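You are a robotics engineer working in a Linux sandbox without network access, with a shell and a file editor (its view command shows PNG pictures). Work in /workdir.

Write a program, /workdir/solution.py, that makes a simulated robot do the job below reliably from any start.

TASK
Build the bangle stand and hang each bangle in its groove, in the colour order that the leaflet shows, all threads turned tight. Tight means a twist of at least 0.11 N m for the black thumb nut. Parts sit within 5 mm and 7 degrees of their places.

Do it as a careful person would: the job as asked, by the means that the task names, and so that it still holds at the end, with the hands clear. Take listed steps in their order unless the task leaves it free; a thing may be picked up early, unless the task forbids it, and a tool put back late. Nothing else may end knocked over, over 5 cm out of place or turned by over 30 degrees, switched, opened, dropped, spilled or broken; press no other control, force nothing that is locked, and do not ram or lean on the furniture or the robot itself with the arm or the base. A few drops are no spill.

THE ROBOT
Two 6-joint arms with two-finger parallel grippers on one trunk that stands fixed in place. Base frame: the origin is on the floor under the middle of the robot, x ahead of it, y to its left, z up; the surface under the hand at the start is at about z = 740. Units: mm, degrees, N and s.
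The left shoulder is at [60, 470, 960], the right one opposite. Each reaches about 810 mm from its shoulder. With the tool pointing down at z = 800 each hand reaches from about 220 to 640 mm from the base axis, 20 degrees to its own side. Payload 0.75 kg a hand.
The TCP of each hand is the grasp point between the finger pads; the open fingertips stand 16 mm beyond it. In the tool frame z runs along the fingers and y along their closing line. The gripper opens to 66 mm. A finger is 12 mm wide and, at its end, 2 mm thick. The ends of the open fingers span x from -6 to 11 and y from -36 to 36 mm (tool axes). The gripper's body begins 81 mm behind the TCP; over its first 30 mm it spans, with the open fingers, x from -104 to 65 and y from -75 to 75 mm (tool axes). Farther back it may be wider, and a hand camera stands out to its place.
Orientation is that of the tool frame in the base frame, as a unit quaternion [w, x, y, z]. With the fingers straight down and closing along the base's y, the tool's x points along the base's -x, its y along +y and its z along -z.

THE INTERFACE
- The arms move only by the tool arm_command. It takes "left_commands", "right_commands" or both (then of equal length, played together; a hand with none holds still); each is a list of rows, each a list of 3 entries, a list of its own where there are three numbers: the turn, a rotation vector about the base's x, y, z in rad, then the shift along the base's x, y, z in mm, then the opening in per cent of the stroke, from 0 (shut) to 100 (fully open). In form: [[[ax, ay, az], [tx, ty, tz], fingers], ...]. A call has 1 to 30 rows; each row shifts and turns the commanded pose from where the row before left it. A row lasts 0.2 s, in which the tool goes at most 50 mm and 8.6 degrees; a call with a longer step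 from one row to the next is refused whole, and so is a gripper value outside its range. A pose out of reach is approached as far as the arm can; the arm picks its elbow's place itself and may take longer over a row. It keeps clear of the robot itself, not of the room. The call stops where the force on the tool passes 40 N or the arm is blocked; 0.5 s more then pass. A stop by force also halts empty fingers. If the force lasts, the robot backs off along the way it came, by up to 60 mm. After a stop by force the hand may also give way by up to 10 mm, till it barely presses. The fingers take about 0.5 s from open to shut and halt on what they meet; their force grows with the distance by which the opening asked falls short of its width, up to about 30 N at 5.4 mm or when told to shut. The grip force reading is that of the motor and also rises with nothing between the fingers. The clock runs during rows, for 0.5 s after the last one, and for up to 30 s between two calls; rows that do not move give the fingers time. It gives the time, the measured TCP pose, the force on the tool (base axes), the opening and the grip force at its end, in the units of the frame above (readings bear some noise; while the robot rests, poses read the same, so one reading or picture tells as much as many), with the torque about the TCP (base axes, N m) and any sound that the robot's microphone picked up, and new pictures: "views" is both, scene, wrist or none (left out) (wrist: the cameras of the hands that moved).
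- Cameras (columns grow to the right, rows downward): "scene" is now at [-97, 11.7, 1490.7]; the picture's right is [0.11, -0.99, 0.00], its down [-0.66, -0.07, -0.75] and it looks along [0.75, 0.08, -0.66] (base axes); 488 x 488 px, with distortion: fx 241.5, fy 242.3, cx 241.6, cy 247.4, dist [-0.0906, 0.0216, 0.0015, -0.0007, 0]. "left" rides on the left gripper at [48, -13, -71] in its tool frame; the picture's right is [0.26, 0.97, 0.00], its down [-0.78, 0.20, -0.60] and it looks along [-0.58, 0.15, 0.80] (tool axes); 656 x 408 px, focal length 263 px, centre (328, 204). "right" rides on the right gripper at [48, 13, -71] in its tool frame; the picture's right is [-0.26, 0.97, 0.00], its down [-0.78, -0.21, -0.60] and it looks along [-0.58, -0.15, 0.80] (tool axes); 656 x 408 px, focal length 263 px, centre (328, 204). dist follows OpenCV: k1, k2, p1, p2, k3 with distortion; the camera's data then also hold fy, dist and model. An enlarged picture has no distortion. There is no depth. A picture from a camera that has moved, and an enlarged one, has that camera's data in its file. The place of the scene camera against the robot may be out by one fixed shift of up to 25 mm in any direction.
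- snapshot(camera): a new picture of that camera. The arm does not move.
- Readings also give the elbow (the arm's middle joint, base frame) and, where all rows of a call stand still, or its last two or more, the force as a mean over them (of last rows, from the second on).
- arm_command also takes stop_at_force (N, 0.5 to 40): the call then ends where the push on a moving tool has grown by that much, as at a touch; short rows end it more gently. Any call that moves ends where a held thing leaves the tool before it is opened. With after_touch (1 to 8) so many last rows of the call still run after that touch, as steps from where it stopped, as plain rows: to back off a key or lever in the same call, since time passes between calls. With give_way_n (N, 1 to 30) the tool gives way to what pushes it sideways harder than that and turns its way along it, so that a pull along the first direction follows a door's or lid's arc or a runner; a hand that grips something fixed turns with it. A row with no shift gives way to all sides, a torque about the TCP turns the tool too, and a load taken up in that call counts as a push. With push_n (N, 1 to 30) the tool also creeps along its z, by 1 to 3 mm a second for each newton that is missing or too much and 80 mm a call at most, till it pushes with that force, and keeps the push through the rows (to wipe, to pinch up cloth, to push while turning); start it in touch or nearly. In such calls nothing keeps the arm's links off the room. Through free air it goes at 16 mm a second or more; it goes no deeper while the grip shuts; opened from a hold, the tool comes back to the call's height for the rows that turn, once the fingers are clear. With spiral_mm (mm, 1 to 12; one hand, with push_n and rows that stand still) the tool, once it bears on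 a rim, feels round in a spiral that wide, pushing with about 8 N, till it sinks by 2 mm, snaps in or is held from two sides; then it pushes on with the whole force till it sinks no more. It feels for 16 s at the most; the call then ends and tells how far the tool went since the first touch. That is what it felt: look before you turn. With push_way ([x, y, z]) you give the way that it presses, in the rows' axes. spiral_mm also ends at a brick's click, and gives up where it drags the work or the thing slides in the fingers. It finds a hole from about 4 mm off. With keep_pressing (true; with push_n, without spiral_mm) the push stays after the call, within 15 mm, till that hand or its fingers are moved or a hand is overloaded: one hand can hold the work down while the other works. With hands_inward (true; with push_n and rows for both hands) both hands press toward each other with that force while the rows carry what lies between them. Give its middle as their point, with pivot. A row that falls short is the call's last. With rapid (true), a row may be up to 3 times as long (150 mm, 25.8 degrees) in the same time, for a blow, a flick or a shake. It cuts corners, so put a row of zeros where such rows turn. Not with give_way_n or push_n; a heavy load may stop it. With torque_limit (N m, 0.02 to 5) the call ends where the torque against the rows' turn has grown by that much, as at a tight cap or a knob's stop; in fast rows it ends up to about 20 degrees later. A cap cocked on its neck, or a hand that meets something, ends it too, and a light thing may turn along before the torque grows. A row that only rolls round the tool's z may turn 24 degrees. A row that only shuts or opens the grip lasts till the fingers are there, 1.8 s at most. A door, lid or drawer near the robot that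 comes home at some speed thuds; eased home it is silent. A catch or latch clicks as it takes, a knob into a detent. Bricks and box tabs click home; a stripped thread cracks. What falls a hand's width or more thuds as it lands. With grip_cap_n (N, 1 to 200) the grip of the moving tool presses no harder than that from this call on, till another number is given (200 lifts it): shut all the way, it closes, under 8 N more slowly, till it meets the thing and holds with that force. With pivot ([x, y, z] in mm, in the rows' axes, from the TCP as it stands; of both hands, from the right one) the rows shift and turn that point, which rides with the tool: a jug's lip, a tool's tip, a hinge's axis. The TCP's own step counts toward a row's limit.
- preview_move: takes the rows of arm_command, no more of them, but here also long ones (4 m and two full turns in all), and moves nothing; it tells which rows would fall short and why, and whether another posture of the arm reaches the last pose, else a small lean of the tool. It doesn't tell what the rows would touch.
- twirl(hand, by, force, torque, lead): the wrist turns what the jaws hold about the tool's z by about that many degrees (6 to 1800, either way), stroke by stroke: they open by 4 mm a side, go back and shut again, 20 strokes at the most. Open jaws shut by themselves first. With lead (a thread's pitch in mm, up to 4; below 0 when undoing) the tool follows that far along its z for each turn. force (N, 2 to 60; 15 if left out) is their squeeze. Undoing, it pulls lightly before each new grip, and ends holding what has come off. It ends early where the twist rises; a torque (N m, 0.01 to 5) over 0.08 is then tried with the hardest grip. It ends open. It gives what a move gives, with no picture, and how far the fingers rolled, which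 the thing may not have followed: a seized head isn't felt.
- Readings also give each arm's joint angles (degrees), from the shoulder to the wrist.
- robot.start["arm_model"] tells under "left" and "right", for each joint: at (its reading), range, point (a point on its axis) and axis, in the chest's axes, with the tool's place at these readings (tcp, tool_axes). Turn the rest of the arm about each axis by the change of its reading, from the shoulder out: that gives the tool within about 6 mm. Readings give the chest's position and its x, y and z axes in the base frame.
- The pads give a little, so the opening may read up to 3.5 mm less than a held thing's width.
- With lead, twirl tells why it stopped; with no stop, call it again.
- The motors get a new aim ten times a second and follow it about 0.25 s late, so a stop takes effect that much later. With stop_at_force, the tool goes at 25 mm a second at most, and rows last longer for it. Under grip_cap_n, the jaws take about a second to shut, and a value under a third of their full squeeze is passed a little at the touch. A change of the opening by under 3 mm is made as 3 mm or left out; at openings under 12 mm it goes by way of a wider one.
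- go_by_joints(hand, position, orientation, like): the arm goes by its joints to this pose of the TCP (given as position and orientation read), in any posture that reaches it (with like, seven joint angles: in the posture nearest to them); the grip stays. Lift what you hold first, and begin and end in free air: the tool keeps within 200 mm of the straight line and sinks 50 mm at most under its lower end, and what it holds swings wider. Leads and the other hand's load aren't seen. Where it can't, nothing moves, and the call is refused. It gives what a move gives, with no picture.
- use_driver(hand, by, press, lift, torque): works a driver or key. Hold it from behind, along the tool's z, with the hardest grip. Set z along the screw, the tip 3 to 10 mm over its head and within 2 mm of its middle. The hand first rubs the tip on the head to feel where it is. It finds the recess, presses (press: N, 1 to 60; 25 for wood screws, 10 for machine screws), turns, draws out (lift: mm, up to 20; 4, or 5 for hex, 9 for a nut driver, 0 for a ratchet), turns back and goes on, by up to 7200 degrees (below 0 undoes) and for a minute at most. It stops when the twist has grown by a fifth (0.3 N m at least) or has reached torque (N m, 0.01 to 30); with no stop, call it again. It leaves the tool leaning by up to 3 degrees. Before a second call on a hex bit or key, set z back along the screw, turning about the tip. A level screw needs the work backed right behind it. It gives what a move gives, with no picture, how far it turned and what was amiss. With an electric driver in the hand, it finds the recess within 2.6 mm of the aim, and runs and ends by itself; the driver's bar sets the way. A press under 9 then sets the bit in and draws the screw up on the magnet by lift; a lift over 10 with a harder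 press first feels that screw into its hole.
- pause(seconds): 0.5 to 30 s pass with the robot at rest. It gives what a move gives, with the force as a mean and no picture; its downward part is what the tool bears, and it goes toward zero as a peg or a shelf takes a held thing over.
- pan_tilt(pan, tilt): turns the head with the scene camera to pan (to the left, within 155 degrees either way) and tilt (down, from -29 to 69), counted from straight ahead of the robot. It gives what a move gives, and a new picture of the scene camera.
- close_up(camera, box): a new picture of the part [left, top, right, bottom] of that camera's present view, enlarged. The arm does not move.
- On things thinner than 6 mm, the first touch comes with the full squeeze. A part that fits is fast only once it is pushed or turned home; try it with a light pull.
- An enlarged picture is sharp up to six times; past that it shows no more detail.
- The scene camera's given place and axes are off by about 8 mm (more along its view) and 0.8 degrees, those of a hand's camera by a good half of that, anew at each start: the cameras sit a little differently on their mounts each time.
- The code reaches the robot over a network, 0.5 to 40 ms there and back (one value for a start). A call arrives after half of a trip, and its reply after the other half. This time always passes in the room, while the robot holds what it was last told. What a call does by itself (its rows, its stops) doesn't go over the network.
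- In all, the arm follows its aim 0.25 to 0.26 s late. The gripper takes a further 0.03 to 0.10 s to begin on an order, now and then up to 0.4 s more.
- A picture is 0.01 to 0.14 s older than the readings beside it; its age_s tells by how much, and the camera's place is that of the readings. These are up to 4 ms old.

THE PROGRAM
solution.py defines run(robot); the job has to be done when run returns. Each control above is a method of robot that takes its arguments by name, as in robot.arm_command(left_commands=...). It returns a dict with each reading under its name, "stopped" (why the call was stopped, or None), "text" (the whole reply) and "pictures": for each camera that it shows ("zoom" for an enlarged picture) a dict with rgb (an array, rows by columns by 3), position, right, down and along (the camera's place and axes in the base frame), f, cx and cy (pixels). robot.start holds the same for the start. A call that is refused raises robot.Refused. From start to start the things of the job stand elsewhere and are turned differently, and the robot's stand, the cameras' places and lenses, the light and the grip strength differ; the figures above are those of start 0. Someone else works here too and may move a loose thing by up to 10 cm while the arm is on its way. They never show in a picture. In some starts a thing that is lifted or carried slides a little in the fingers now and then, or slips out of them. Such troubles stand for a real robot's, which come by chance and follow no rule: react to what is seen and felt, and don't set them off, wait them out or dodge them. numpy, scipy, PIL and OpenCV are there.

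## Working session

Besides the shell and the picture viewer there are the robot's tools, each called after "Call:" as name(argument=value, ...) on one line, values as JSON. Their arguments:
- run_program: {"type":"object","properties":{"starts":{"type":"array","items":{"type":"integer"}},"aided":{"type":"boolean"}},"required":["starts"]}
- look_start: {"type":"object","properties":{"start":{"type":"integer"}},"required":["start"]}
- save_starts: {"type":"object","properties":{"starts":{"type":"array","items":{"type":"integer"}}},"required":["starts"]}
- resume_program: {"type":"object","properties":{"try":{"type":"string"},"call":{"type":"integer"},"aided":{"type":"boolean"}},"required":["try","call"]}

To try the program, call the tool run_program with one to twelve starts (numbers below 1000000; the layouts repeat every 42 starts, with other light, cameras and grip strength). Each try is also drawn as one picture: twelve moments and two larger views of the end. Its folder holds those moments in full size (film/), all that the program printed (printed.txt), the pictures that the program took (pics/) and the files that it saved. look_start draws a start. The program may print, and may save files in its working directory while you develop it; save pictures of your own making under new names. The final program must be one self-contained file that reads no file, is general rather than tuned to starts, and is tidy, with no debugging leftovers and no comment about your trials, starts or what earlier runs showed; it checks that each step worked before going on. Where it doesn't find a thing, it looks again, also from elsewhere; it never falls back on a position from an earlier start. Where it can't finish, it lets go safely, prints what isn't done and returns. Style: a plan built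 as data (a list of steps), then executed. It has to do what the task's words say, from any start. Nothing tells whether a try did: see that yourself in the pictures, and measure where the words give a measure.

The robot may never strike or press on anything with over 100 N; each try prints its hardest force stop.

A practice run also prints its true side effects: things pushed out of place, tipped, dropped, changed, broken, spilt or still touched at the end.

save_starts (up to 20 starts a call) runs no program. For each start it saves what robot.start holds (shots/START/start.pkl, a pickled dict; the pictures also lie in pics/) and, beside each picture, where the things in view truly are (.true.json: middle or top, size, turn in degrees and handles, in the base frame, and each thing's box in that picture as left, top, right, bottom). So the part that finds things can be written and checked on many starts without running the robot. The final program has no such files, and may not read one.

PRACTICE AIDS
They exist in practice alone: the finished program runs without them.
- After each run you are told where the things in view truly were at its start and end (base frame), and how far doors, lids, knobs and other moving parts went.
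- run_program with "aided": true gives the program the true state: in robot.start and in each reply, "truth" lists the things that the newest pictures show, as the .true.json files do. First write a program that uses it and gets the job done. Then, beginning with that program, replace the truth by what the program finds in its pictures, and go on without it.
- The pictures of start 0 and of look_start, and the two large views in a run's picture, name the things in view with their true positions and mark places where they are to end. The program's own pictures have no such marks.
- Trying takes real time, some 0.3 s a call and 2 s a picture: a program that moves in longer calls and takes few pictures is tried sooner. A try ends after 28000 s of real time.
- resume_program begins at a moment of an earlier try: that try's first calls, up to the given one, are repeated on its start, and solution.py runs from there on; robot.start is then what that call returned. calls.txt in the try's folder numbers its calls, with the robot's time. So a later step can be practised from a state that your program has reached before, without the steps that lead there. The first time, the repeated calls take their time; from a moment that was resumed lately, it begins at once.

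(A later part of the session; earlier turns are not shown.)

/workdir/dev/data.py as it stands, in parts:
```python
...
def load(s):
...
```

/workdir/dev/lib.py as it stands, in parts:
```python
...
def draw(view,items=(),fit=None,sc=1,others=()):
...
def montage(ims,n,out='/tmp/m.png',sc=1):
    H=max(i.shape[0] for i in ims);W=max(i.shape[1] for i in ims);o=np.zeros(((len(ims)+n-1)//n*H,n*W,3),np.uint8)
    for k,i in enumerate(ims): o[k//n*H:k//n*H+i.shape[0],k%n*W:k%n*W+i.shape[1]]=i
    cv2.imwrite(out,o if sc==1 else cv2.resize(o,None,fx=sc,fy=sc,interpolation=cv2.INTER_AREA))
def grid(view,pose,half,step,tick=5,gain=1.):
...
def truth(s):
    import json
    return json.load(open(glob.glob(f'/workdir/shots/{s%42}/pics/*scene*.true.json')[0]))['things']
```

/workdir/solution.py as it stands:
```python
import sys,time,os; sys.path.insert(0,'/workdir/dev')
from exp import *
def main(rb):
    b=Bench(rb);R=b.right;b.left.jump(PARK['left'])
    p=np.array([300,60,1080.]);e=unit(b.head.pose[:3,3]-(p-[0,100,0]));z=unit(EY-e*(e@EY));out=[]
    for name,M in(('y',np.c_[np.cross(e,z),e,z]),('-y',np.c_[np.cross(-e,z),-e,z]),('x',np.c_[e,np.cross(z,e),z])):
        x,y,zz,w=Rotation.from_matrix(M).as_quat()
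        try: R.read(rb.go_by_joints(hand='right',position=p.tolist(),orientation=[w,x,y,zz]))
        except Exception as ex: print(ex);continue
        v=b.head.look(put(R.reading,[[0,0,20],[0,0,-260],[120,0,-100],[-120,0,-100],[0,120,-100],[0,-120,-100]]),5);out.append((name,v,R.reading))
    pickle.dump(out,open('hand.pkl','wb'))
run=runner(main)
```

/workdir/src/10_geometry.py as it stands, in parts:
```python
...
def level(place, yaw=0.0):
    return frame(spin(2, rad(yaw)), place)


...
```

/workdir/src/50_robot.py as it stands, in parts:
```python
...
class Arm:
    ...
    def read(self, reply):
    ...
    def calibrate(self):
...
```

```bash
cd /workdir; cat src/50_robot.py src/60_bench.py
```

```text
# --------------------------------------------------------- arms and cameras

STICK = rad([0.27, 0.62, 0.3, 0.15, 0.12, 0.3])      # the lag that it takes to move each joint
SAG = rad([0, -0.18, -0.07, -0.8, -1.2, 0])          # the lag that each N m of gravity adds
STILL = [[0.0, 0.0, 0.0], [0.0, 0.0, 0.0]]
FULL_OPENING = 66.0


def limited(info, noise):
    """The information that is left of a measurement once noise of this covariance is added."""
    return info @ np.linalg.inv(np.eye(len(info)) + noise @ info)


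def window(camera, pose, points, margin):
    """The box of a camera's plain picture that holds these points, in the picture's own proportions."""
    local = put(inv(pose), points)
    flat = local[:, :2] / np.maximum(local[:, 2:], 1)
    k1, k2 = camera.get("dist", (0, 0))[:2]
    r2 = np.minimum((flat ** 2).sum(1, keepdims=True), 2)
    pixels = camera["f"] * flat * (1 + k1 * r2 + k2 * r2 ** 2) + [camera["cx"], camera["cy"]]
    size = np.array(camera["rgb"].shape[1::-1], float)
    low, high = np.clip(pixels.min(0), 0, size), np.clip(pixels.max(0), 0, size)
    pad = 2 * margin * camera["f"] / max(np.median(local[:, 2]), 30)
    half = size / 2 * np.clip(((high - low + pad) / size).max(), 1 / 6, 1)
    middle = np.clip((low + high) / 2, half, size - half)
    return [float(v) for v in np.r_[middle - half, middle + half]]


class Head:
    """The scene camera. It stays still and fixes the frame in which all places are told."""

    def __init__(self, robot):
        self.robot, self.camera = robot, robot.start["pictures"]["scene"]
        self.pose, self.white = camera_pose(self.camera), white_point(self.camera["rgb"])

    def look(self, points, margin=25.0):
        reply = self.robot.close_up(camera="scene", box=window(self.camera, self.pose, points, margin))
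        return View(reply["pictures"]["zoom"], self.pose, self.white)


class Arm:
    """One arm with its camera. Poses are true ones: the readings, corrected by what the camera has shown."""

    def __init__(self, robot, hand):
        self.robot, self.hand = robot, hand
        self.error, self.error_cov, self.sights = NO_ERROR.copy(), np.diag(ERROR_SD ** 2), []
        self.camera = robot.start["pictures"][hand]
        self.white = white_point(self.camera["rgb"])
        self.opening, self.lean, self.bias = FULL_OPENING, np.zeros(6), np.zeros(6)
        self.read(robot.start)
        self.mount = frame((inv(self.reading) @ camera_pose(self.camera))[:3, :3], [47.8, 12.8 * SIDE[hand], -70.7])
        self.camera_offset = camera_pose(self.camera)[:3, 3] - (self.reading @ self.mount)[:3, 3]
        self.command = self.reading

    def read(self, reply):
        self.reply = reply
        w, x, y, z = reply[self.hand + "_orientation"]
        self.q = rad(np.delete(reply[self.hand + "_joint angles"], 2))
        told = frame(Rotation.from_quat([x, y, z, w]).as_matrix(), reply[self.hand + "_position"])
        self.reading = frame(blend(told, links(self.hand, self.q)[-1], 0.5)[:3, :3], told[:3, 3])
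        self.width = reply[self.hand + "_width"]
        self.force = np.array(reply[self.hand + "_contact_force"])

    def corrected(self, q, reading, error=None):
        error = self.error if error is None else error
        return true_links(self.hand, q, error)[-1] @ inv(links(self.hand, q)[-1]) @ reading

    @property
    def pose(self):
        return self.corrected(self.q, self.reading)

    @property
    def shoulder(self):
        return SHOULDER[self.hand] + self.error[6:9]

    def true_mount(self, error=None):
        error = self.error if error is None else error
        return self.mount @ frame(rot(error[19:22]), error[22:25])

    def joints_for(self, pose):
        """The readings at which the tool truly is at this pose; None if it cannot get there."""
        reading = pose @ inv(self.corrected(self.q, self.reading)) @ self.reading
        reading[:3, 3] = pose[:3, 3] - self.error[6:9] - 10 * unit(pose[:3, 3] - self.shoulder)
        for _ in range(4):
            q = solve_joints(self.hand, reading)
            if q is None:
                return None
            reading = reading @ inv(true_links(self.hand, q, self.error)[-1]) @ pose
        return solve_joints(self.hand, reading)

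    def reaches(self, pose):
        return within_range(self.joints_for(pose))

    # The camera

    def look(self, points=None, margin=15.0):
        if points is None:
            picture = self.robot.snapshot(camera=self.hand)["pictures"][self.hand]
        else:
            box = window(self.camera, self.pose @ self.true_mount(), points, margin)
            picture = self.robot.close_up(camera=self.hand, box=box)["pictures"]["zoom"]
        reading = frame(None, -self.camera_offset) @ camera_pose(picture) @ inv(self.mount)
        view = View(picture, self.corrected(self.q, reading) @ self.true_mount(), self.white)
        view.reading = (self.q, reading)
        view.cover(gripper(self.width), view.pose @ inv(self.true_mount()), 2.0)
        return view

    def sight_fingers(self):
        """Learn how the camera sits on the hand from views of the fingertips against a light ground."""
        for opening in (30, FULL_OPENING):
            width = self.grip(opening)
            view = self.look(put(self.pose, [[3, -width / 2, 12], [3, width / 2, 12]]), 14)
            view.pose, view.blind[:] = self.true_mount(), 0
            tips = Shape([finger(side, width, 18) for side in (-1, 1)], is_dark, DARK_HUE)
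            start = slide_onto(tips, np.eye(4), view, 90)
            fit = Fit(tips, start, [view], spread(0.5, 5), view.eye, (24, 12, 6, 3))
            if fit.share > 0.5:
                self.sights.append((None, None, inv(fit.pose) @ view.pose, limited(fit.info, spread(0.15, 0.15))))
                self.calibrate()

    def camera_slopes(self, q, reading, error):
        """The camera's pose (in the tool's frame, if q is None) and its twist for a unit of each error."""
        if q is None:
            camera = self.true_mount(error)
            return camera, np.c_[np.zeros((6, 19)), np.kron(np.eye(2), camera[:3, :3])]
        camera = self.corrected(q, reading, error) @ self.true_mount(error)
        frames, eye = true_links(self.hand, q, error), camera[:3, 3]
        axes, points = joint_axes(self.hand, frames)
        joints = np.c_[axes, np.cross(axes, eye - points)]
        base = np.c_[np.eye(3), np.cross(np.eye(3), eye - frames[0][:3, 3])]
        slides = [np.r_[0, 0, 0, way] for way in (EX, EY, EZ, frames[1][:3, 2], frames[2][:3, 2], frames[4][:3, 2])]
        sags = joints[1:] * gravity_torque(self.hand, q)[1:, None]
        return camera, np.vstack([joints, slides[:3], base[:2], slides[3:], sags,
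                                  np.kron(np.eye(2), camera[:3, :3].T)]).T

    def sight(self, view, shape, pose, others=()):
        """Learn the arm's errors from a view of a shape whose pose is known. Returns whether it was seen."""
        noise = spread(0.06, 0.35)
        _, slopes = self.camera_slopes(*view.reading, self.error)
        prior = slopes @ self.error_cov @ slopes.T + noise
        doubt = view.f * np.sqrt(np.trace(prior[:3, :3]) + np.trace(prior[3:, 3:]) / 200 ** 2)
        start = slide_onto(shape, pose, view, min(90, 2.5 * doubt)) if doubt > 6 else pose
        fit = Fit(shape, start, [view], 2 * prior, view.eye, (24, 12, 6, 4, 3) if doubt > 6 else (10, 5, 3), others)
        if fit.count < 60 or fit.share < 0.45:
            return False
        view.pose = pose @ inv(fit.pose) @ view.pose
        turn = np.kron(np.eye(2), (pose @ inv(fit.pose))[:3, :3])
        info = turn @ fit.info @ turn.T
        self.sights.append((*view.reading, view.pose, limited(info, noise)))
        self.calibrate()
        return True

    def calibrate(self):
        for _ in range(3):
            total, push = np.diag(ERROR_SD ** -2), -self.error / ERROR_SD ** 2
            for q, reading, measured, info in self.sights:
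                camera, slopes = self.camera_slopes(q, reading, self.error)
                miss = twist(measured @ inv(camera), camera[:3, 3])
                weight = info / max(1.0, np.sqrt(abs(miss @ info @ miss) / 16))
                total, push = total + slopes.T @ weight @ slopes, push + slopes.T @ weight @ miss
            self.error = self.error + np.linalg.solve(total, push)
        self.error_cov = np.linalg.inv(total)

    # Motion

    def aim(self, q, lean):
        """The command that brings the soft joints to rest at q, each pulled the way that lean says."""
        return links(self.hand, q + SAG * gravity_torque(self.hand, q) + self.bias + STICK * lean)[-1]

    def lag(self):
        aimed = solve_joints(self.hand, self.command)
        return np.zeros(6) if aimed is None else aimed - self.q - SAG * gravity_torque(self.hand, self.q)

    def row_to(self, command):
        row = [rotvec(command @ inv(self.command)).tolist(), (command[:3, 3] - self.command[:3, 3]).tolist()]
        self.command = command
        return row

    def send(self, rows, free=True, **options):
        """Run rows of [turn, shift] with the present opening. Returns why they were stopped, or None."""
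        before, share = self.q, 100 * self.opening / FULL_OPENING
        for first in range(0, len(rows), 30):
            commands = [row + [share] for row in rows[first:first + 30]]
            self.read(self.robot.arm_command(**{self.hand + "_commands": commands}, **options))
            if self.reply["stopped"] or "push_n" in options:
                self.command = self.aim(self.q, 0)
                return self.reply["stopped"]
        if free:
            moved = np.abs(self.q - before) > rad(0.15)
            self.bias += 0.6 * moved * (self.lag() - STICK * self.lean - self.bias)
        return None

    def path_through(self, poses, step=30.0, turn_step=6.5):
        """Joint angles along straight lines; where a line leaves the arm's reach, the joints turn evenly instead."""
        path, here = [self.q], self.pose
        for pose in poses:
            gap = twist(pose @ inv(here), here[:3, 3])
            count = int(max(norm(gap[3:]) / step, deg(norm(gap[:3])) / turn_step)) + 1
            leg = [self.joints_for(blend(here, pose, i / count)) for i in range(1, count + 1)]
            if leg[-1] is None:
                raise Trouble(f"the {self.hand} arm cannot reach {pose[:3, 3].round()}")
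            if not all(within_range(q) for q in leg[:-1]) or np.abs(np.diff([path[-1]] + leg, axis=0)).max() > rad(25):
                leg = list(np.linspace(path[-1], leg[-1], count + 1)[1:])
            path, here = path + leg, pose
        return path

    def rows_along(self, path):
        rows = []
        for behind, ahead in zip(path, path[1:]):
            self.lean = np.clip((ahead - behind) / rad(0.12), -1, 1)
            start, command = self.command, self.aim(ahead, self.lean)
            gap = twist(command @ inv(start), start[:3, 3])
            parts = int(max(norm(gap[3:]) / 49, deg(norm(gap[:3])) / 8.5)) + 1
            rows += [self.row_to(blend(start, command, k / parts)) for k in range(1, parts + 1)]
        return rows

    def move(self, *poses, step=30.0, turn_step=6.5, free=True):
        stopped = self.send(self.rows_along(self.path_through(poses, step, turn_step)), free)
        if stopped:
            raise Trouble(f"the {self.hand} arm was stopped: {stopped}")

    def jump(self, pose):
        """Go by the joints; this also tells exactly what the command is."""
        self.bias[:] = 0
        self.command = self.aim(self.joints_for(pose), 0)
        x, y, z, w = Rotation.from_matrix(self.command[:3, :3]).as_quat()
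        self.read(self.robot.go_by_joints(hand=self.hand, position=self.command[:3, 3].tolist(),
                                          orientation=[w, x, y, z]))

    def settle(self, pose, point=None, within=0.8, turn_within=0.8, tries=8, weights=(1, 1, 1)):
        """Nudge the sticking joints till a point that rides with the tool is where it is at this pose."""
        local = np.zeros(3) if point is None else put(inv(pose), point)
        for attempt in range(tries + 1):
            here = self.pose
            miss = twist(pose @ inv(here), put(here, local))
            good = norm(miss[3:] * weights) < within and deg(norm(miss[:3])) < turn_within
            if good or attempt == tries:
                return good
            axes, points = joint_axes(self.hand, true_links(self.hand, self.q, self.error))
            slopes = np.c_[axes, np.cross(axes, put(here, local) - points)].T
            scale = np.r_[np.full(3, 1 / rad(turn_within)), np.array(weights) / within * 1.5]
            slopes, miss, best = slopes * scale[:, None], miss * scale, (np.inf, None)
            for choice in range(1, 64):
                used = (choice >> np.arange(6)) & 1 == 1
                change = np.zeros(6)
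                change[used] = np.linalg.solve(slopes[:, used].T @ slopes[:, used] + np.eye(used.sum()) / rad(3) ** 2,
                                               slopes[:, used].T @ miss)
                cost = norm(slopes @ change - miss) ** 2 + norm(slopes[:, used] * rad(0.1)) ** 2
                best = min(best, (cost, change), key=lambda item: item[0])
            change, before = best[1], self.q
            self.lean = np.sign(change)
            self.send([self.row_to(self.aim(self.q + change, self.lean))])
            self.bias += (np.abs(self.q - before) < rad(0.05)) * np.clip(change, -rad(0.15), rad(0.15))

    def grip(self, opening, force=None):
        self.opening = float(np.clip(opening, 0, FULL_OPENING))
        self.send([STILL], free=False, **({} if force is None else {"grip_cap_n": force}))
        return self.width


# --------------------------------------------------------------- the bench

PARK = {"left": tool_pose([290, 440, 1060]), "right": tool_pose([290, -430, 1060])}
ON_TABLE = spread([0.02, 0.02, 6], [15, 15, 0.05])


def best_match(score, template, angles):
    """Where and at which angle a template fits a map best: (match, pixel, angle)."""
    middle, best = (template.shape[1] / 2 - 0.5, template.shape[0] / 2 - 0.5), (-np.inf,)
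    for angle in angles:
        turned = cv2.warpAffine(template, cv2.getRotationMatrix2D(middle, -angle, 1), template.shape[::-1])
        _, top, _, pixel = cv2.minMaxLoc(cv2.filter2D(score, -1, turned, borderType=cv2.BORDER_CONSTANT))
        best = max(best, (top / np.abs(template).sum(), pixel, angle))
    return best


def plate_template(half, band, step):
    reach = int((norm(half) + band) / step) + 1
    y, x = np.abs(np.mgrid[-reach:reach + 1, -reach:reach + 1] * step)
    beyond = np.maximum(x - half[0], y - half[1])
    return np.where(beyond < 0, 1.0, np.where(beyond < band, -1.0, 0.0)).astype(np.float32)


class Bench:
    """The robot and what it knows of the things on the table."""

    def __init__(self, robot):
        self.robot, self.head = robot, Head(robot)
        self.left, self.right = Arm(robot, "left"), Arm(robot, "right")
        self.foot, self.placed = None, {}

    def overview(self):
        view = self.head.look(np.array([[x, y, TABLE] for x in (250, 750) for y in (-520, 520)]), 0)
        return view

    def search_foot(self):
        """The foot's rough pose, from a view of the whole table."""
        half, step, middle = np.array([330, 400]), 4.0, np.array([500, 0, FOOT_TOP - 6])
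        colour, valid = self.overview().plan(level(middle), half, step)
        score = (np.where(is_wood(colour), 1.0, -1.0) * valid).astype(np.float32)
        match, pixel, angle = best_match(score, plate_template([122, 82], 24, step), range(0, 180, 4))
        if match < 0.4:
            raise Trouble("the foot is not in sight")
        return level(np.r_[middle[:2] - half + step * np.array(pixel), FOOT_TOP], angle)

    def slot_forward(self, pose, view):
        """Of the two ways round that the foot can lie, the one with the holes where it is dark."""
        spots = [[x, 0, 0] for x in HOLE_X.values()] + [[SLOT_X, y, 0] for y in (-24, 0, 24)]
        options = [pose, pose @ level([0, 0, 0], 180)]
        return min(options, key=lambda p: view.colours(view.project(put(p, spots))).mean())

    def fix_head(self):
        """Find the foot, and correct the head's height and tilt so that it lies level on the table."""
        rough = self.search_foot()
        view = self.head.look(put(rough, FOOT.corners), 30)
        pose = slide_onto(FOOT, rough, view, 30)
        pose = Fit(FOOT, pose, [view], spread([1, 1, 4], 20), reaches=(24, 12, 6)).pose
        fit = Fit(FOOT, self.slot_forward(pose, view), [view], spread([1, 1, 4], 20), reaches=(8, 4, 3, 3))
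        if fit.share < 0.7:
            raise Trouble("the foot is not seen clearly")
        upright = turn_about(view.eye, np.cross(fit.pose[:3, 2], EZ))
        correction = shift(z=FOOT_TOP - (upright @ fit.pose)[2, 3]) @ upright
        self.head.pose = correction @ self.head.pose
        self.foot = level((correction @ fit.pose)[:3, 3], yaw_of((correction @ fit.pose)[:3, 0]))

    def calibration_poses(self, arm):
        """Poses in which the hand camera sees the foot, with the joints as different as may be."""
        toward = yaw_of(self.foot[:3, 3] - arm.shoulder)
        for swing, tilt, height in ((0, 0, 1010), (-65, 12, 960), (-50, -22, 930), (0, 30, 900),
                                    (55, -20, 960), (70, 20, 990), (20, -10, 900)):
            for extra in range(0, 200, 10):
                pose = tool_pose([0, 0, height], toward + swing, tilt)
                eye, sight = put(pose, arm.mount[:3, 3]), pose[:3, :3] @ unit([-0.33, 0, 1])
                pose[:2, 3] = (self.foot[:3, 3] - eye - sight * (FOOT_TOP - eye[2]) / sight[2]
                               - extra * heading(toward))[:2]
                if arm.reaches(frame(None, 15 * heading(toward)) @ pose):
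                    yield pose
                    break

    def calibrate(self, arm):
        for pose in self.calibration_poses(arm):
            arm.move(pose)
            if not arm.sights:
                arm.sight_fingers()
            arm.sight(arm.look(), FOOT, self.foot)
        if len(arm.sights) < 6:
            raise Trouble(f"the {arm.hand} camera does not see the foot")
```

```bash
cd /workdir; cat dev/lib.py dev/data.py dev/exp.py dev/rec.py dev/io_.py; cat /tmp/mont.py; ls runs | tail -30; ls shots/0 shots/0/pics; cat shots/0/pics/*scene*.true.json | head -c 3000
```

```text
"dev: the library as a module"
import glob
for _f in sorted(glob.glob('/workdir/src/*.py')): exec(compile(open(_f).read(),_f,'exec'))
np.set_printoptions(precision=2,suppress=True,linewidth=170)
def draw(view,items=(),fit=None,sc=1,others=()):
    im=cv2.resize(np.clip(view.image,0,255).astype(np.uint8)[...,::-1],None,fx=sc,fy=sc,interpolation=cv2.INTER_CUBIC)
    def dot(u,c):
        u=(u+.5)*sc-.5
        if np.abs(u).max()<5000: cv2.circle(im,(int(round(u[0]*8)),int(round(u[1]*8))),5,c,-1,cv2.LINE_AA,3)
    for shape,pose in items:
        for r in visible_edges(shape,pose,view,others,0): dot(view.project(put(pose,r[:3])),(0,0,255))
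    if fit is not None:
        for s in fit.seen:
            if s[0] is view:
                for u in s[2]: dot(u,(0,255,0))
    return im
def montage(ims,n,out='/tmp/m.png',sc=1):
    H=max(i.shape[0] for i in ims);W=max(i.shape[1] for i in ims);o=np.zeros(((len(ims)+n-1)//n*H,n*W,3),np.uint8)
    for k,i in enumerate(ims): o[k//n*H:k//n*H+i.shape[0],k%n*W:k%n*W+i.shape[1]]=i
    cv2.imwrite(out,o if sc==1 else cv2.resize(o,None,fx=sc,fy=sc,interpolation=cv2.INTER_AREA))
def grid(view,pose,half,step,tick=5,gain=1.):
    c,ok=view.plan(pose,half,step);im=np.ascontiguousarray(np.clip(c*ok[...,None]*gain,0,255).astype(np.uint8)[...,::-1])
    ov=im.copy()
    for x in np.arange(-(half[0]//tick)*tick,half[0],tick):
        u=int(round((x+half[0])/step));cv2.line(ov,(u,0),(u,im.shape[0]),(0,255,0) if x else (0,0,255),1)
        if x%(2*tick)==0:cv2.putText(im,'%d'%x,(u+1,10),0,.35,(255,255,255),1)
    for y in np.arange(-(half[1]//tick)*tick,half[1],tick):
        u=int(round((y+half[1])/step));cv2.line(ov,(0,u),(im.shape[1],u),(0,255,0) if y else (0,0,255),1)
        if y%(2*tick)==0:cv2.putText(im,'%d'%y,(0,u-1),0,.35,(255,255,255),1)
    return cv2.addWeighted(im,.75,ov,.25,0)
def tri(*pairs):
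    A=np.zeros((3,3));b=np.zeros(3)
    for v,u in pairs:
        d=unit(v.rays(u));P=np.eye(3)-np.outer(d,d);A+=P;b+=P@v.eye
    return np.linalg.solve(A,b)
def truth(s):
    import json
    return json.load(open(glob.glob(f'/workdir/shots/{s%42}/pics/*scene*.true.json')[0]))['things']
"dev: survey views, with the head's pose aligned to the true foot"
from lib import *
import pickle,os
def tpose(t):
    return level(t['centre'],t.get('turn',t.get('yaw',0)))
def load(s):
    if os.path.exists(f'/workdir/runs/026_start{s}/survey.pkl'):
        sc,keep,_,white,_=pickle.load(open(f'/workdir/runs/026_start{s}/survey.pkl','rb'));pics=dict(zip(['all','foot','left','right'],keep))
    else:
        L=pickle.load(open(f'/workdir/runs/006_start{s}/log.pkl','rb'));pics={n:p for n,p,_ in L};sc=pics.pop('scene');white=white_point(sc['rgb'])
    pose=camera_pose(sc);V={n:View(p,pose,white) for n,p in pics.items()}
    T=truth(s);f=[t for t in T if 'foot' in t['name']][0]
    F=level([*f['centre'][:2],FOOT_TOP],f['yaw']+90);v=V['foot']
    p=slide_onto(FOOT,F,v,60);p=Fit(FOOT,p,[v],spread([1,1,4],20),reaches=(24,12,6)).pose;fit=Fit(FOOT,p,[v],spread([1,1,4],20),reaches=(8,4,3,3))
    for v in V.values(): v.pose=F@inv(fit.pose)@pose
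    return V,T,F
SETS=[42,43,44,45,4,7,10,14,17,18,21,24,29,36]
import sys,pickle; sys.path.insert(0,'/workdir/dev')
from lib import *
from rec import Rec
def runner(main):
    def run(robot):
        rb=Rec(robot)
        try: main(rb)
        finally: rb.save()
    return run
def save(n,v,items=(),fit=None): cv2.imwrite(n+'.png',draw(v,items,fit))
def show(t,T): print(t,T[:3,3],deg(rotvec(T)))
def extra(a): 
    t=a.reply['text'];return ' | '.join(l for l in t.split('\n') if not l.startswith(('t:','left_','right_','chest','head','left joints','right joints')))[:400]
def watch(b,a,n,sh,held,goal,others=(),use=(0,1,2),prior=None):
    o=b.right if a is b.left else b.left
    P=a.pose@held;pts=put(P,sh.corners);vs=[]
    if 0 in use: vs.append(a.look(pts,10))
    if 1 in use: vs.append(o.look(pts,25));vs[-1].cover(gripper(a.width),a.pose,1.5)
    if 2 in use: vs.append(b.head.look(pts));vs[-1].cover(gripper(a.width),a.pose,1.5)
    f=Fit(sh,P,vs,spread(2,2) if prior is None else prior,others=others);cv2.imwrite(n+'.png',np.hstack([draw(v,[(sh,f.pose)],f)[:408] for v in vs]))
    show(n+' in hand change',inv(P)@f.pose);show('   rel goal',inv(goal)@f.pose);print('   ',f.share,f.count)
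    pickle.dump((vs,P,a.pose,goal),open(n+'.pkl','wb'));return inv(a.pose)@f.pose
def resync(rb,b):
    for a in(b.left,b.right): a.read(rb.start);a.jump(a.pose)
def pick(a,T,opening,force=200,back=40):
    a.grip(opening);a.move(T@shift(z=-back),T@shift(z=-10));a.settle(T@shift(z=-10),within=1.2,turn_within=1.5);a.move(T,step=5);a.settle(T,within=1.5,turn_within=1.5,tries=3);show('miss',inv(T)@a.pose)
    print('width',a.grip(0,force),a.reply[a.hand+'_gripper_force'])
import pickle,numpy as np,io
def statics():
    import lib
    out={}
    def walk(n,o,d):
        if type(o).__name__ in('Shape','Kind'):
            out[n]=o
            if type(o).__name__=='Kind': walk(n+'.shape',o.shape,d)
        elif isinstance(o,dict) and d<2:
            for k,v in o.items(): walk(f'{n}[{k}]',v,d+1)
    for n,o in vars(lib).items():
        if n.isupper(): walk(n,o,0)
    return out
class Rec:
    "logs every call"
    def __init__(s,robot):
        s._r=robot;s.log=[('start',{},s._strip(robot.start))];s.start=robot.start;s.Refused=robot.Refused;s.base=0
    def _strip(s,r):
        o={k:v for k,v in r.items() if k!='pictures'}
        o['pictures']={c:{k:v for k,v in p.items() if k!='rgb'} for c,p in r.get('pictures',{}).items()}
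        return o
    def __getattr__(s,n):
        f=getattr(s._r,n)
        def g(**k):
            r=f(**k);s.log.append((n,k,s._strip(r)));return r
        return g
    def save(s): pickle.dump(s.log,open('log.pkl','wb'))
    def calls(s): return s.base+len(s.log)-1
    def mark(s,name,obj):
        names={id(o):n for n,o in statics().items()}
        class P(pickle.Pickler):
            def persistent_id(_,o): return 'robot' if o is s else names.get(id(o))
        P(open(f'mark_{name}.pkl','wb')).dump((s.calls(),obj));print('mark',name,'call',s.calls())
    def load(s,path):
        class U(pickle.Unpickler):
            def persistent_load(_,i): return s if i=='robot' else statics()[i]
        s.base,obj=U(open('/workdir/runs/'+path,'rb')).load();return obj
import json,pickle,glob,os,numpy as np,cv2
def loadpic(f):
    p=json.load(open(f[:-4]+'.json'))
    p={k:(np.array(v) if isinstance(v,list) else v) for k,v in p.items()}
    p['rgb']=cv2.imread(f)[...,::-1].copy();p['file']=f
    return p
def loadrun(d):
    L=pickle.load(open(d+'/log.pkl','rb'))
    files=sorted(glob.glob(d+'/pics/*.png'),key=lambda f:int(os.path.basename(f).split('_')[0]))
    by={}
    for f in files: by.setdefault(f[:-4].split('_')[-1],[]).append(f)
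    for n,k,r in L:
        for c,p in r['pictures'].items():
            if by.get(c): p['file']=by[c].pop(0)
    return L
def rgb(p):
    if 'rgb' not in p: p['rgb']=cv2.imread(p['file'])[...,::-1].copy()
    return p
import sys,cv2,numpy as np
out=sys.argv[1]; n=int(sys.argv[2]); sc=float(sys.argv[3]); fs=sys.argv[4:]
ims=[cv2.imread(f) for f in fs]
ims=[cv2.resize(i,None,fx=sc,fy=sc,interpolation=cv2.INTER_CUBIC if sc>1 else cv2.INTER_AREA) for i in ims]
H=max(i.shape[0] for i in ims);W=max(i.shape[1] for i in ims)
R=(len(ims)+n-1)//n
o=np.zeros((R*H,n*W,3),np.uint8)
for k,i in enumerate(ims):
    cv2.putText(i,fs[k].split('/')[-1][:-4],(3,14),0,0.45,(0,255,255),1)
    o[k//n*H:k//n*H+i.shape[0],k%n*W:k%n*W+i.shape[1]]=i
cv2.imwrite(out,o)
006_start4
006_start7
007_start0
008_start0
008_start9
009_start0
010_start0
011_start0
012_start0
013_start0
014_start0
015_start0
016_start0
017_start0
018_start0
019_start0
020_start0
021_start0
022_start0
023_start0
024_start0
024_start1
024_start2
024_start4
025_start0
026_start42
026_start43
026_start44
026_start45
027_start0
shots/0:
pics
start.pkl

shots/0/pics:
000_left.json
000_left.png
000_left.true.json
000_right.json
000_right.png
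000_right.true.json
000_scene.json
000_scene.png
000_scene.true.json
{"time_s": 0.0, "things": [{"name": "bangle stand foot", "centre": [459.0, 92.0, 752.0], "size": [160.0, 240.0, 24.0], "yaw": -87.0, "tilt": 0, "foot_top_z": [740.0, 764.0], "box": [204, 276, 252, 334]}, {"name": "price sign", "centre": [526.0, -270.0, 772.0], "size": [66.0, 4.0, 44.0], "yaw": -80.0, "tilt": 0, "foot_top_z": [750.0, 794.0], "box": [317, 289, 336, 297]}, {"name": "short post", "centre": [528.0, 290.0, 801.0], "size": [16.0, 16.0, 102.0], "yaw": -102.0, "tilt": 0, "foot_top_z": [750.0, 852.0], "box": [179, 265, 187, 283]}, {"name": "long velvet roll", "centre": [320.0, 355.0, 764.0], "size": [210.0, 32.0, 32.0], "yaw": 91.0, "tilt": 0, "foot_top_z": [748.0, 780.0], "box": [118, 318, 179, 333]}, {"name": "red bangle", "centre": [426.0, -224.0, 777.0], "size": [12.0, 59.0, 59.0], "yaw": -80.0, "tilt": 3, "foot_top_z": [747.0, 808.0], "box": [313, 306, 323, 323]}, {"name": "orange bangle", "centre": [321.0, -156.0, 777.0], "size": [12.0, 59.0, 59.0], "yaw": -80.0, "tilt": 3, "foot_top_z": [747.0, 808.0], "box": [297, 330, 306, 350]}, {"name": "yellow bangle", "centre": [349.0, -322.0, 777.0], "size": [12.0, 59.0, 59.0], "yaw": -80.0, "tilt": 3, "foot_top_z": [747.0, 808.0], "box": [344, 327, 357, 346]}, {"name": "green bangle", "centre": [433.0, -265.0, 777.0], "size": [12.0, 59.0, 59.0], "yaw": -80.0, "tilt": 3, "foot_top_z": [747.0, 808.0], "box": [324, 305, 335, 322]}, {"name": "middling post", "centre": [557.0, 423.0, 826.0], "size": [16.0, 16.0, 152.0], "yaw": -102.0, "tilt": 0, "foot_top_z": [750.0, 902.0], "box": [147, 248, 157, 274]}, {"name": "long velvet roll", "centre": [410.0, 384.0, 764.0], "size": [210.0, 32.0, 32.0], "yaw": -102.0, "tilt": 0, "foot_top_z": [748.0, 780.0], "box":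 [126, 292, 177, 315]}, {"name": "teal bangle", "centre": [335.0, -239.0, 777.0], "size": [12.0, 59.0, 59.0], "yaw": -80.0, "tilt": 3, "foot_top_z": [747.0, 808.0], "box": [320, 328, 331, 348]}, {"name": "blue bangle", "centre": [412.0, -141.0, 777.0], "size": [12.0, 59.0, 59.0], "yaw": -80.0, "tilt": 3, "foot_top_z": [747.0, 808.0], "box": [291, 307, 299, 325]}, {"name": "purple bangle", "centre": [440.0, -307.0, 777.0], "size": [12.0, 59.0, 59.0], "yaw": -80.0, "tilt": 3, "foot_top_z": [747.0, 808.0], "box": [336, 304, 346, 321]}, {"name": "pink bangle", "centre": [328.0, -198.0, 777.0], "size": [12.0, 59.0, 59.0], "yaw": -80.0, "tilt": 3, "foot_top_z": [747.0, 808.0], "box": [308, 330, 319, 349]}, {"name": "tall post", "centre": [543.0, 356.0, 851.0], "size": [16.0, 16.0, 202.0], "yaw": -102.0, "tilt": 0, "foot_top_z": [750.0, 952.0], "box": [159, 245, 172, 278]}, {"name": "short velvet roll", "centre": [482.0, 319.0, 764.0], "size": [134.0, 32.0, 32.0], "yaw": -108.0, "tilt": 0, "foot_top_z": [748.0, 780.0], "box": [158, 281, 189, 299]}]}
```

```bash
cd /workdir; python - <<'E'
s=open('solution.py').read()
i=s.find('def calibrate(self, arm)')
print(s[i:][:9000])
E
```

```text
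(no output)
```

View /workdir/start0/pics/000_scene.png

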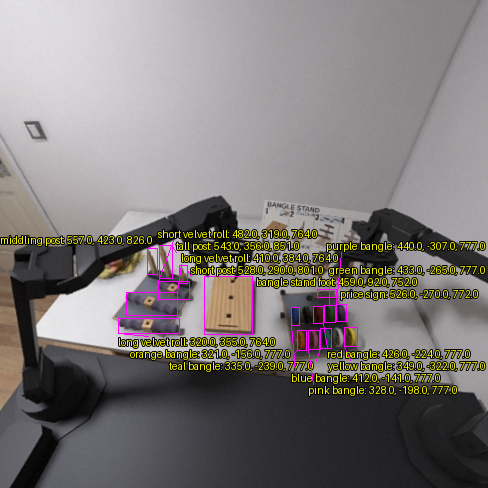

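```bash
cd /workdir; cat solution.py | head -80; cd dev; python - <<'E'
from data import *
ims=[]
for s in (42,7):
    V,T,F=load(s)
    for n in ('all','left','right'): ims.append(draw(V[n]))
montage(ims,3)
for t in truth(0): print(t['name'],t['centre'],t['yaw'])
E
```

```text
import sys,time,os; sys.path.insert(0,'/workdir/dev')
from exp import *
def main(rb):
    b=Bench(rb);R=b.right;b.left.jump(PARK['left'])
    p=np.array([300,60,1080.]);e=unit(b.head.pose[:3,3]-(p-[0,100,0]));z=unit(EY-e*(e@EY));out=[]
    for name,M in(('y',np.c_[np.cross(e,z),e,z]),('-y',np.c_[np.cross(-e,z),-e,z]),('x',np.c_[e,np.cross(z,e),z])):
        x,y,zz,w=Rotation.from_matrix(M).as_quat()
        try: R.read(rb.go_by_joints(hand='right',position=p.tolist(),orientation=[w,x,y,zz]))
        except Exception as ex: print(ex);continue
        v=b.head.look(put(R.reading,[[0,0,20],[0,0,-260],[120,0,-100],[-120,0,-100],[0,120,-100],[0,-120,-100]]),5);out.append((name,v,R.reading))
    pickle.dump(out,open('hand.pkl','wb'))
run=runner(main)
bangle stand foot [459.0, 92.0, 752.0] -87.0
price sign [526.0, -270.0, 772.0] -80.0
short post [528.0, 290.0, 801.0] -102.0
long velvet roll [320.0, 355.0, 764.0] 91.0
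red bangle [426.0, -224.0, 777.0] -80.0
orange bangle [321.0, -156.0, 777.0] -80.0
yellow bangle [349.0, -322.0, 777.0] -80.0
green bangle [433.0, -265.0, 777.0] -80.0
middling post [557.0, 423.0, 826.0] -102.0
long velvet roll [410.0, 384.0, 764.0] -102.0
teal bangle [335.0, -239.0, 777.0] -80.0
blue bangle [412.0, -141.0, 777.0] -80.0
purple bangle [440.0, -307.0, 777.0] -80.0
pink bangle [328.0, -198.0, 777.0] -80.0
tall post [543.0, 356.0, 851.0] -102.0
short velvet roll [482.0, 319.0, 764.0] -108.0
```

View /tmp/m.png

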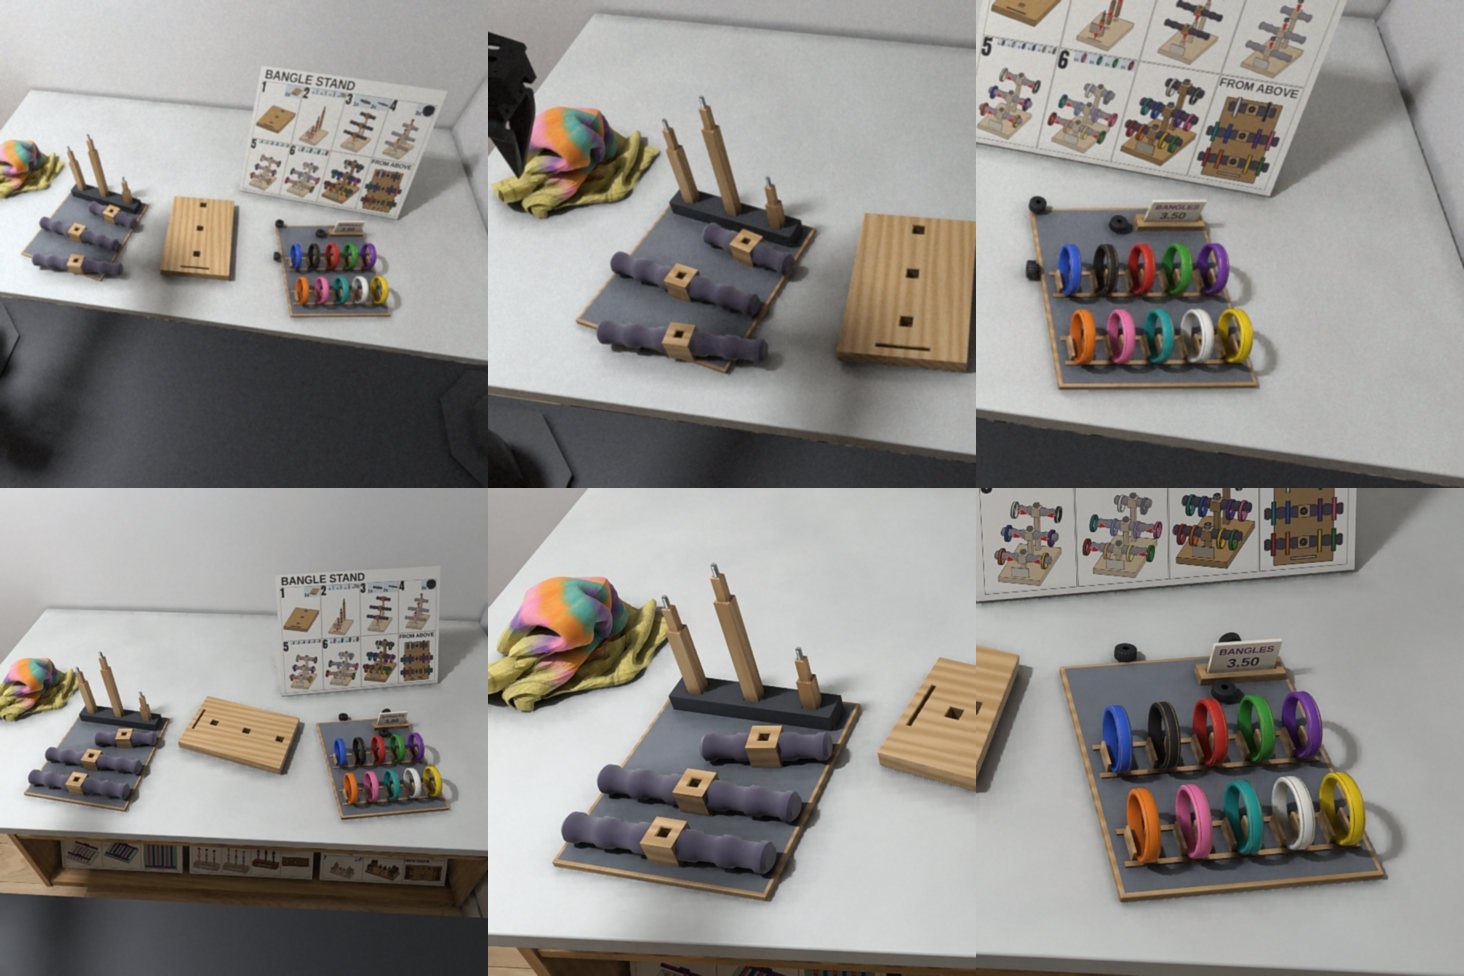

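```bash
cd /workdir; for d in runs/0{08,09,10,11,12,13,14,15}*; do echo == $d; head -c 900 $d/printed.txt; done
```

```text
== runs/008_start0
left jump [-0.3 -1.1  0.  -0.1  0.  -0.1] 1.6 None
right jump [ 0.4 -1.3  0.1 -0.   0.   0.6] 2.7 None
== runs/008_start9
left jump [-0.2 -1.2  0.2 -0.1 -0.3 -0.2] 1.7 None
right jump [-0.4 -1.2  0.1 -0.  -0.2 -0.2] 2.8 None
== runs/009_start0
foot [444.42 100.2  764.  ] 2.8096668776065776 [ -97.     11.7  1505.54]
Traceback (most recent call last):
  File "solution.py", line 6, in run
    try: main(rb)
         ~~~~^^^^
  File "solution.py", line 13, in main
    b.calibrate(a);a.move(PARK[a.hand]);e=a.error
    ~~~~~~~~~~~^^^
  File "/workdir/src/60_bench.py", line 83, in calibrate
    arm.move(pose)
    ~~~~~~~~^^^^^^
  File "/workdir/src/50_robot.py", line 192, in move
    rows = self.rows_through(poses, step, turn_step)
  File "/workdir/src/50_robot.py", line 180, in rows_through
    raise Trouble(f"the {self.hand} arm cannot reach {pose[:3, 3].round()}")
lib.Trouble: the left arm cannot reach [452. 111. 900.]== runs/010_start0
foot [444.41 100.25 764.  ] 2.8109061645142197 [ -97.     11.7  1505.54]
left 7 [ 1.45 -0.24 -0.87 -4.06 -0.29  1.17] [-20.99   8.52  -0.06] [0.11 0.71] [ 0.92  0.8  -1.25] [-0.01 -0.01  0.13  0.16 -0.    0.03  0.06  0.04] [-0.94  1.16 -2.67]
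    [-0.04  0.14 -0.04] [1.2  0.74 0.47]
    [0.01 0.01 0.01] [-0.14 -0.02  0.16]
    [-0.08 -0.01 -0.02] [-0.    0.42 -0.14]
    [ 0.1  -0.01 -0.04] [-0.39 -0.21  0.42]
    [-0.02  0.08 -0.01] [ 0.63 -0.01 -0.04]
    [0.01 0.05 0.05] [ 0.08 -0.27  0.06]
    [ 0.02 -0.01  0.03] [-0.2  -0.12  0.15]
right 5 [-0.45 -0.33 -0.31  1.01  0.82  1.75] [-18.2    7.1   -2.32] [0.09 0.14] [3.11 1.4  0.26] [ 0.01 -0.02  0.08  0.   -0.    0.31 -0.29 -0.13] [-2.12 -2.73 -1.34]
    [-0.12 -0.13 -0.1 ] [-1.35  0.32  0.52]
    [-0.06 -0.06  0.06] [-0.16  0.26 -0.2 ]
    [-0.04  0.06 -0.01] [0.36 0.02 0.33]
    [ 0.02 -0.05 -0.06] [-0.47 -0.07 -0.3 ]
    [0.07 0.03 0.== runs/011_start0
mark cal call 50
a
Traceback (most recent call last):
  File "solution.py", line 6, in run
    try: main(rb)
         ~~~~^^^^
  File "solution.py", line 26, in main
    L.send([L.row_to(L.aim(q,x)) for x in amps+[0]],free=False)
    ~~~~~~^^^^^^^^^^^^^^^^^^^^^^^^^^^^^^^^^^^^^^^^^^^^^^^^^^^^^
  File "/workdir/src/50_robot.py", line 162, in send
    self.read(self.robot.arm_command(**{self.hand + "_commands": commands}, **options))
              ~~~~~~~~~~~~~~~~~~~~~~^^^^^^^^^^^^^^^^^^^^^^^^^^^^^^^^^^^^^^^^^^^^^^^^^^
  File "/workdir/dev/rec.py", line 13, in g
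    r=f(**k);s.log.append((n,k,s._strip(r)));return r
a
[ 0.15 -0.4   0.59  0.04 -0.07  0.01] [-2.9   0.27  0.95]
[ 0.05 -0.04  0.24  0.06  0.13  0.1 ] [-1.85  0.59 -1.01]
[ 0.04 -0.1   0.14  0.11 -0.03 -0.1 ] [-0.76  0.12  0.08]
[ 0.13 -0.28  0.38  0.09 -0.39  0.19] [-1.02 -0.91  0.3 ]
[ 0.15 -0.32  0.27 -0.04 -0.14  0.21] [-1.11 -0.73  1.87]
[ 0.07 -0.31  0.74 -0.05 -0.51  0.18] [-1.94  0.71 -1.28]
[ 0.14 -0.44  0.01  0.03 -0.04 -0.04] [ 0.46 -2.03  4.17]
b
[ 0.14 -0.19  0.47  0.08 -0.66  0.08] [-0.47 -0.99 -0.51]
[ 0.06 -0.48  0.52 -0.11 -0.42 -0.06] [-0.63 -0.26  1.37]
[ 0.08 -0.68  0.49 -0.04 -0.59  0.19] [ 0.57 -1.11  4.19]
[ 0.16 -0.25  0.25  0.05 -0.59  0.16] [ 0.43 -2.39  1.58]
[ 0.08 -0.27  0.15 -0.14  0.04 -0.08] [-0.68  0.26  1.59]
[ 0.17 -0.36  0.46 -0.32 -0.58  0.24] [ 0.49 -1.32  1.23]
[ 0.05 -0.34  0.25 -0.08 -0.39  0.12] [ 0.72 -1.01  2.15]
c
[ 0.01 -0.19  0.06  0.03  0.15 -0.02] [-0.61 -0.26  1.49]
[ 0.01 -0.06  0.23 -0.06== runs/013_start0
left 9 [ 1.38 -0.12 -0.86 -4.1  -0.36  1.09] [-20.33   8.1   -0.2 ] [-0.02  0.62] [-0.3   0.94 -0.42] [ 0.   -0.02  0.08  0.07 -0.    0.1   0.1   0.03] [-1.09  2.97 -4.29]
    [0.42 0.24 1.48 0.22 0.6  0.51 0.36 0.22 0.2 ]
right 7 [-0.53  0.11 -0.44  1.02  0.6   2.04] [-18.99   5.65  -1.55] [0.25 0.01] [-0.01  1.91  0.74] [-0.01 -0.01  0.08  0.03 -0.    0.49 -0.11 -0.43] [-1.99 -0.45 -2.13]
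    [1.13 0.26 1.07 1.02 0.52 0.21 0.5 ]
mark cal call 38
post [515.16 299.28 750.05] [ -0.12   0.22 -12.61]
miss [1.18 0.23 0.8 ] [-1.16  0.59  0.19]
width 15.0 29.8
15.0
b in hand change [-0.26  1.74 -1.1 ] [-3.48  0.22  0.3 ]
   rel goal [2.01 0.19 6.25] [-3.54 -0.07 -0.11]
    0.11688311688311688 31
mark above call 56
False
rel [1.87 3.33 2.4 ] [-3.13  0.13  0.01]
rel [ 3.37  1.65 -1.08] [-3.51 -0.27 -0.11]
[ 0.1 -0.4  5.9] None : [197.1, -293.0, 1168.0]
left joints allow a turn about the tool's z== runs/014_start0
b in hand change [ 1.76  0.23 -0.46] [ 0.97 -0.46  0.17]
   rel goal [3.77 0.39 5.78] [-2.57 -0.53  0.07]
    0.3333333333333333 17
b in hand change [2.57 0.03 0.45] [ 2.2   0.1  -0.42]
   rel goal [6.34 0.44 6.26] [-0.37 -0.43 -0.34]
    1.0 75
held [ 7.72  1.22 53.18] [  -0.43 -170.67   -2.14]
0 [-0.04 -0.  ] 0.23959097043244681 4.419852818686466
1 [0.07 0.15] 0.36972397537837043 9.063143706998103
2 [-0.18 -1.43] 1.026806640288829 14.301104911909558
3 [ 0.   -0.01] 0.06002134958486846 2.2542962636186585
4 [ 0.05 -0.42] 0.7383969005327299 15.40337016783176
5 [-0.01  0.01] 0.02918547193745862 4.785636362936399
Traceback (most recent call last):
  File "/workdir/dev/exp.py", == runs/015_start0
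b in hand change [ 4.34  0.27 -0.13] [ 3.12 -0.46 -0.31]
   rel goal [6.35 0.45 6.11] [-0.43 -0.54 -0.41]
    1.0 68
b in hand change [0.06 0.08 0.27] [ 0.44 -0.25 -0.02]
   rel goal [6.41 0.53 6.38] [ 0.01 -0.8  -0.43]
    1.0 71
held [ 7.63  1.31 53.06] [  -0.26 -171.04   -1.59]
0 [-0.43 -0.02] 0.09752665971713563 0.6630769712983131
1 [0.15 0.49] 0.30619853607992564 2.0702570581067463
2 [-1.89 -0.9 ] 0.44121632094347596 1.9260642641824732
3 [0.11 0.02] 0.0630519134698768 0.7011472544006816
4 [1.   0.18] 0.7004749527188392 1.0529079016052045
5 [-0.1   0.02] 0.030801970677985322 0.9317765932410021
[-0.04 -0.39 -0.08  0.1   0.19 -0.31] [ 0.46 -1.    7.85]
[-0.24  0.01  0.02  0.2  -0.21 -0.11] [1.28 0.32 3.37]
[ 0.26  0.01  0.32 -0.1  -0.01  0.19] [-2.02  0.4   3.08]
[-0.24 -0.19  0.12  0.1  -0.21 -0.31] [1.57 0.34 5.5 ]
[ 0.16  0.01  0.22 -0.1   0.29  0.19] [-1.9   1.75  2.67]
[ 0.06  0.1
```

```bash
cd /workdir/dev; python - <<'E'
from data import *
ims=[]
for s in (42,7):
    V,T,F=load(s)
    r=[t for t in T if t['name']=='red bangle'][0]
    for z in (748,762):
        ims.append(grid(V['right'],level([*r['centre'][:2],z],r['yaw']+90),(160,130),0.45,20,1.2))
montage(ims,2)
E
```

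```text
(no output)
```

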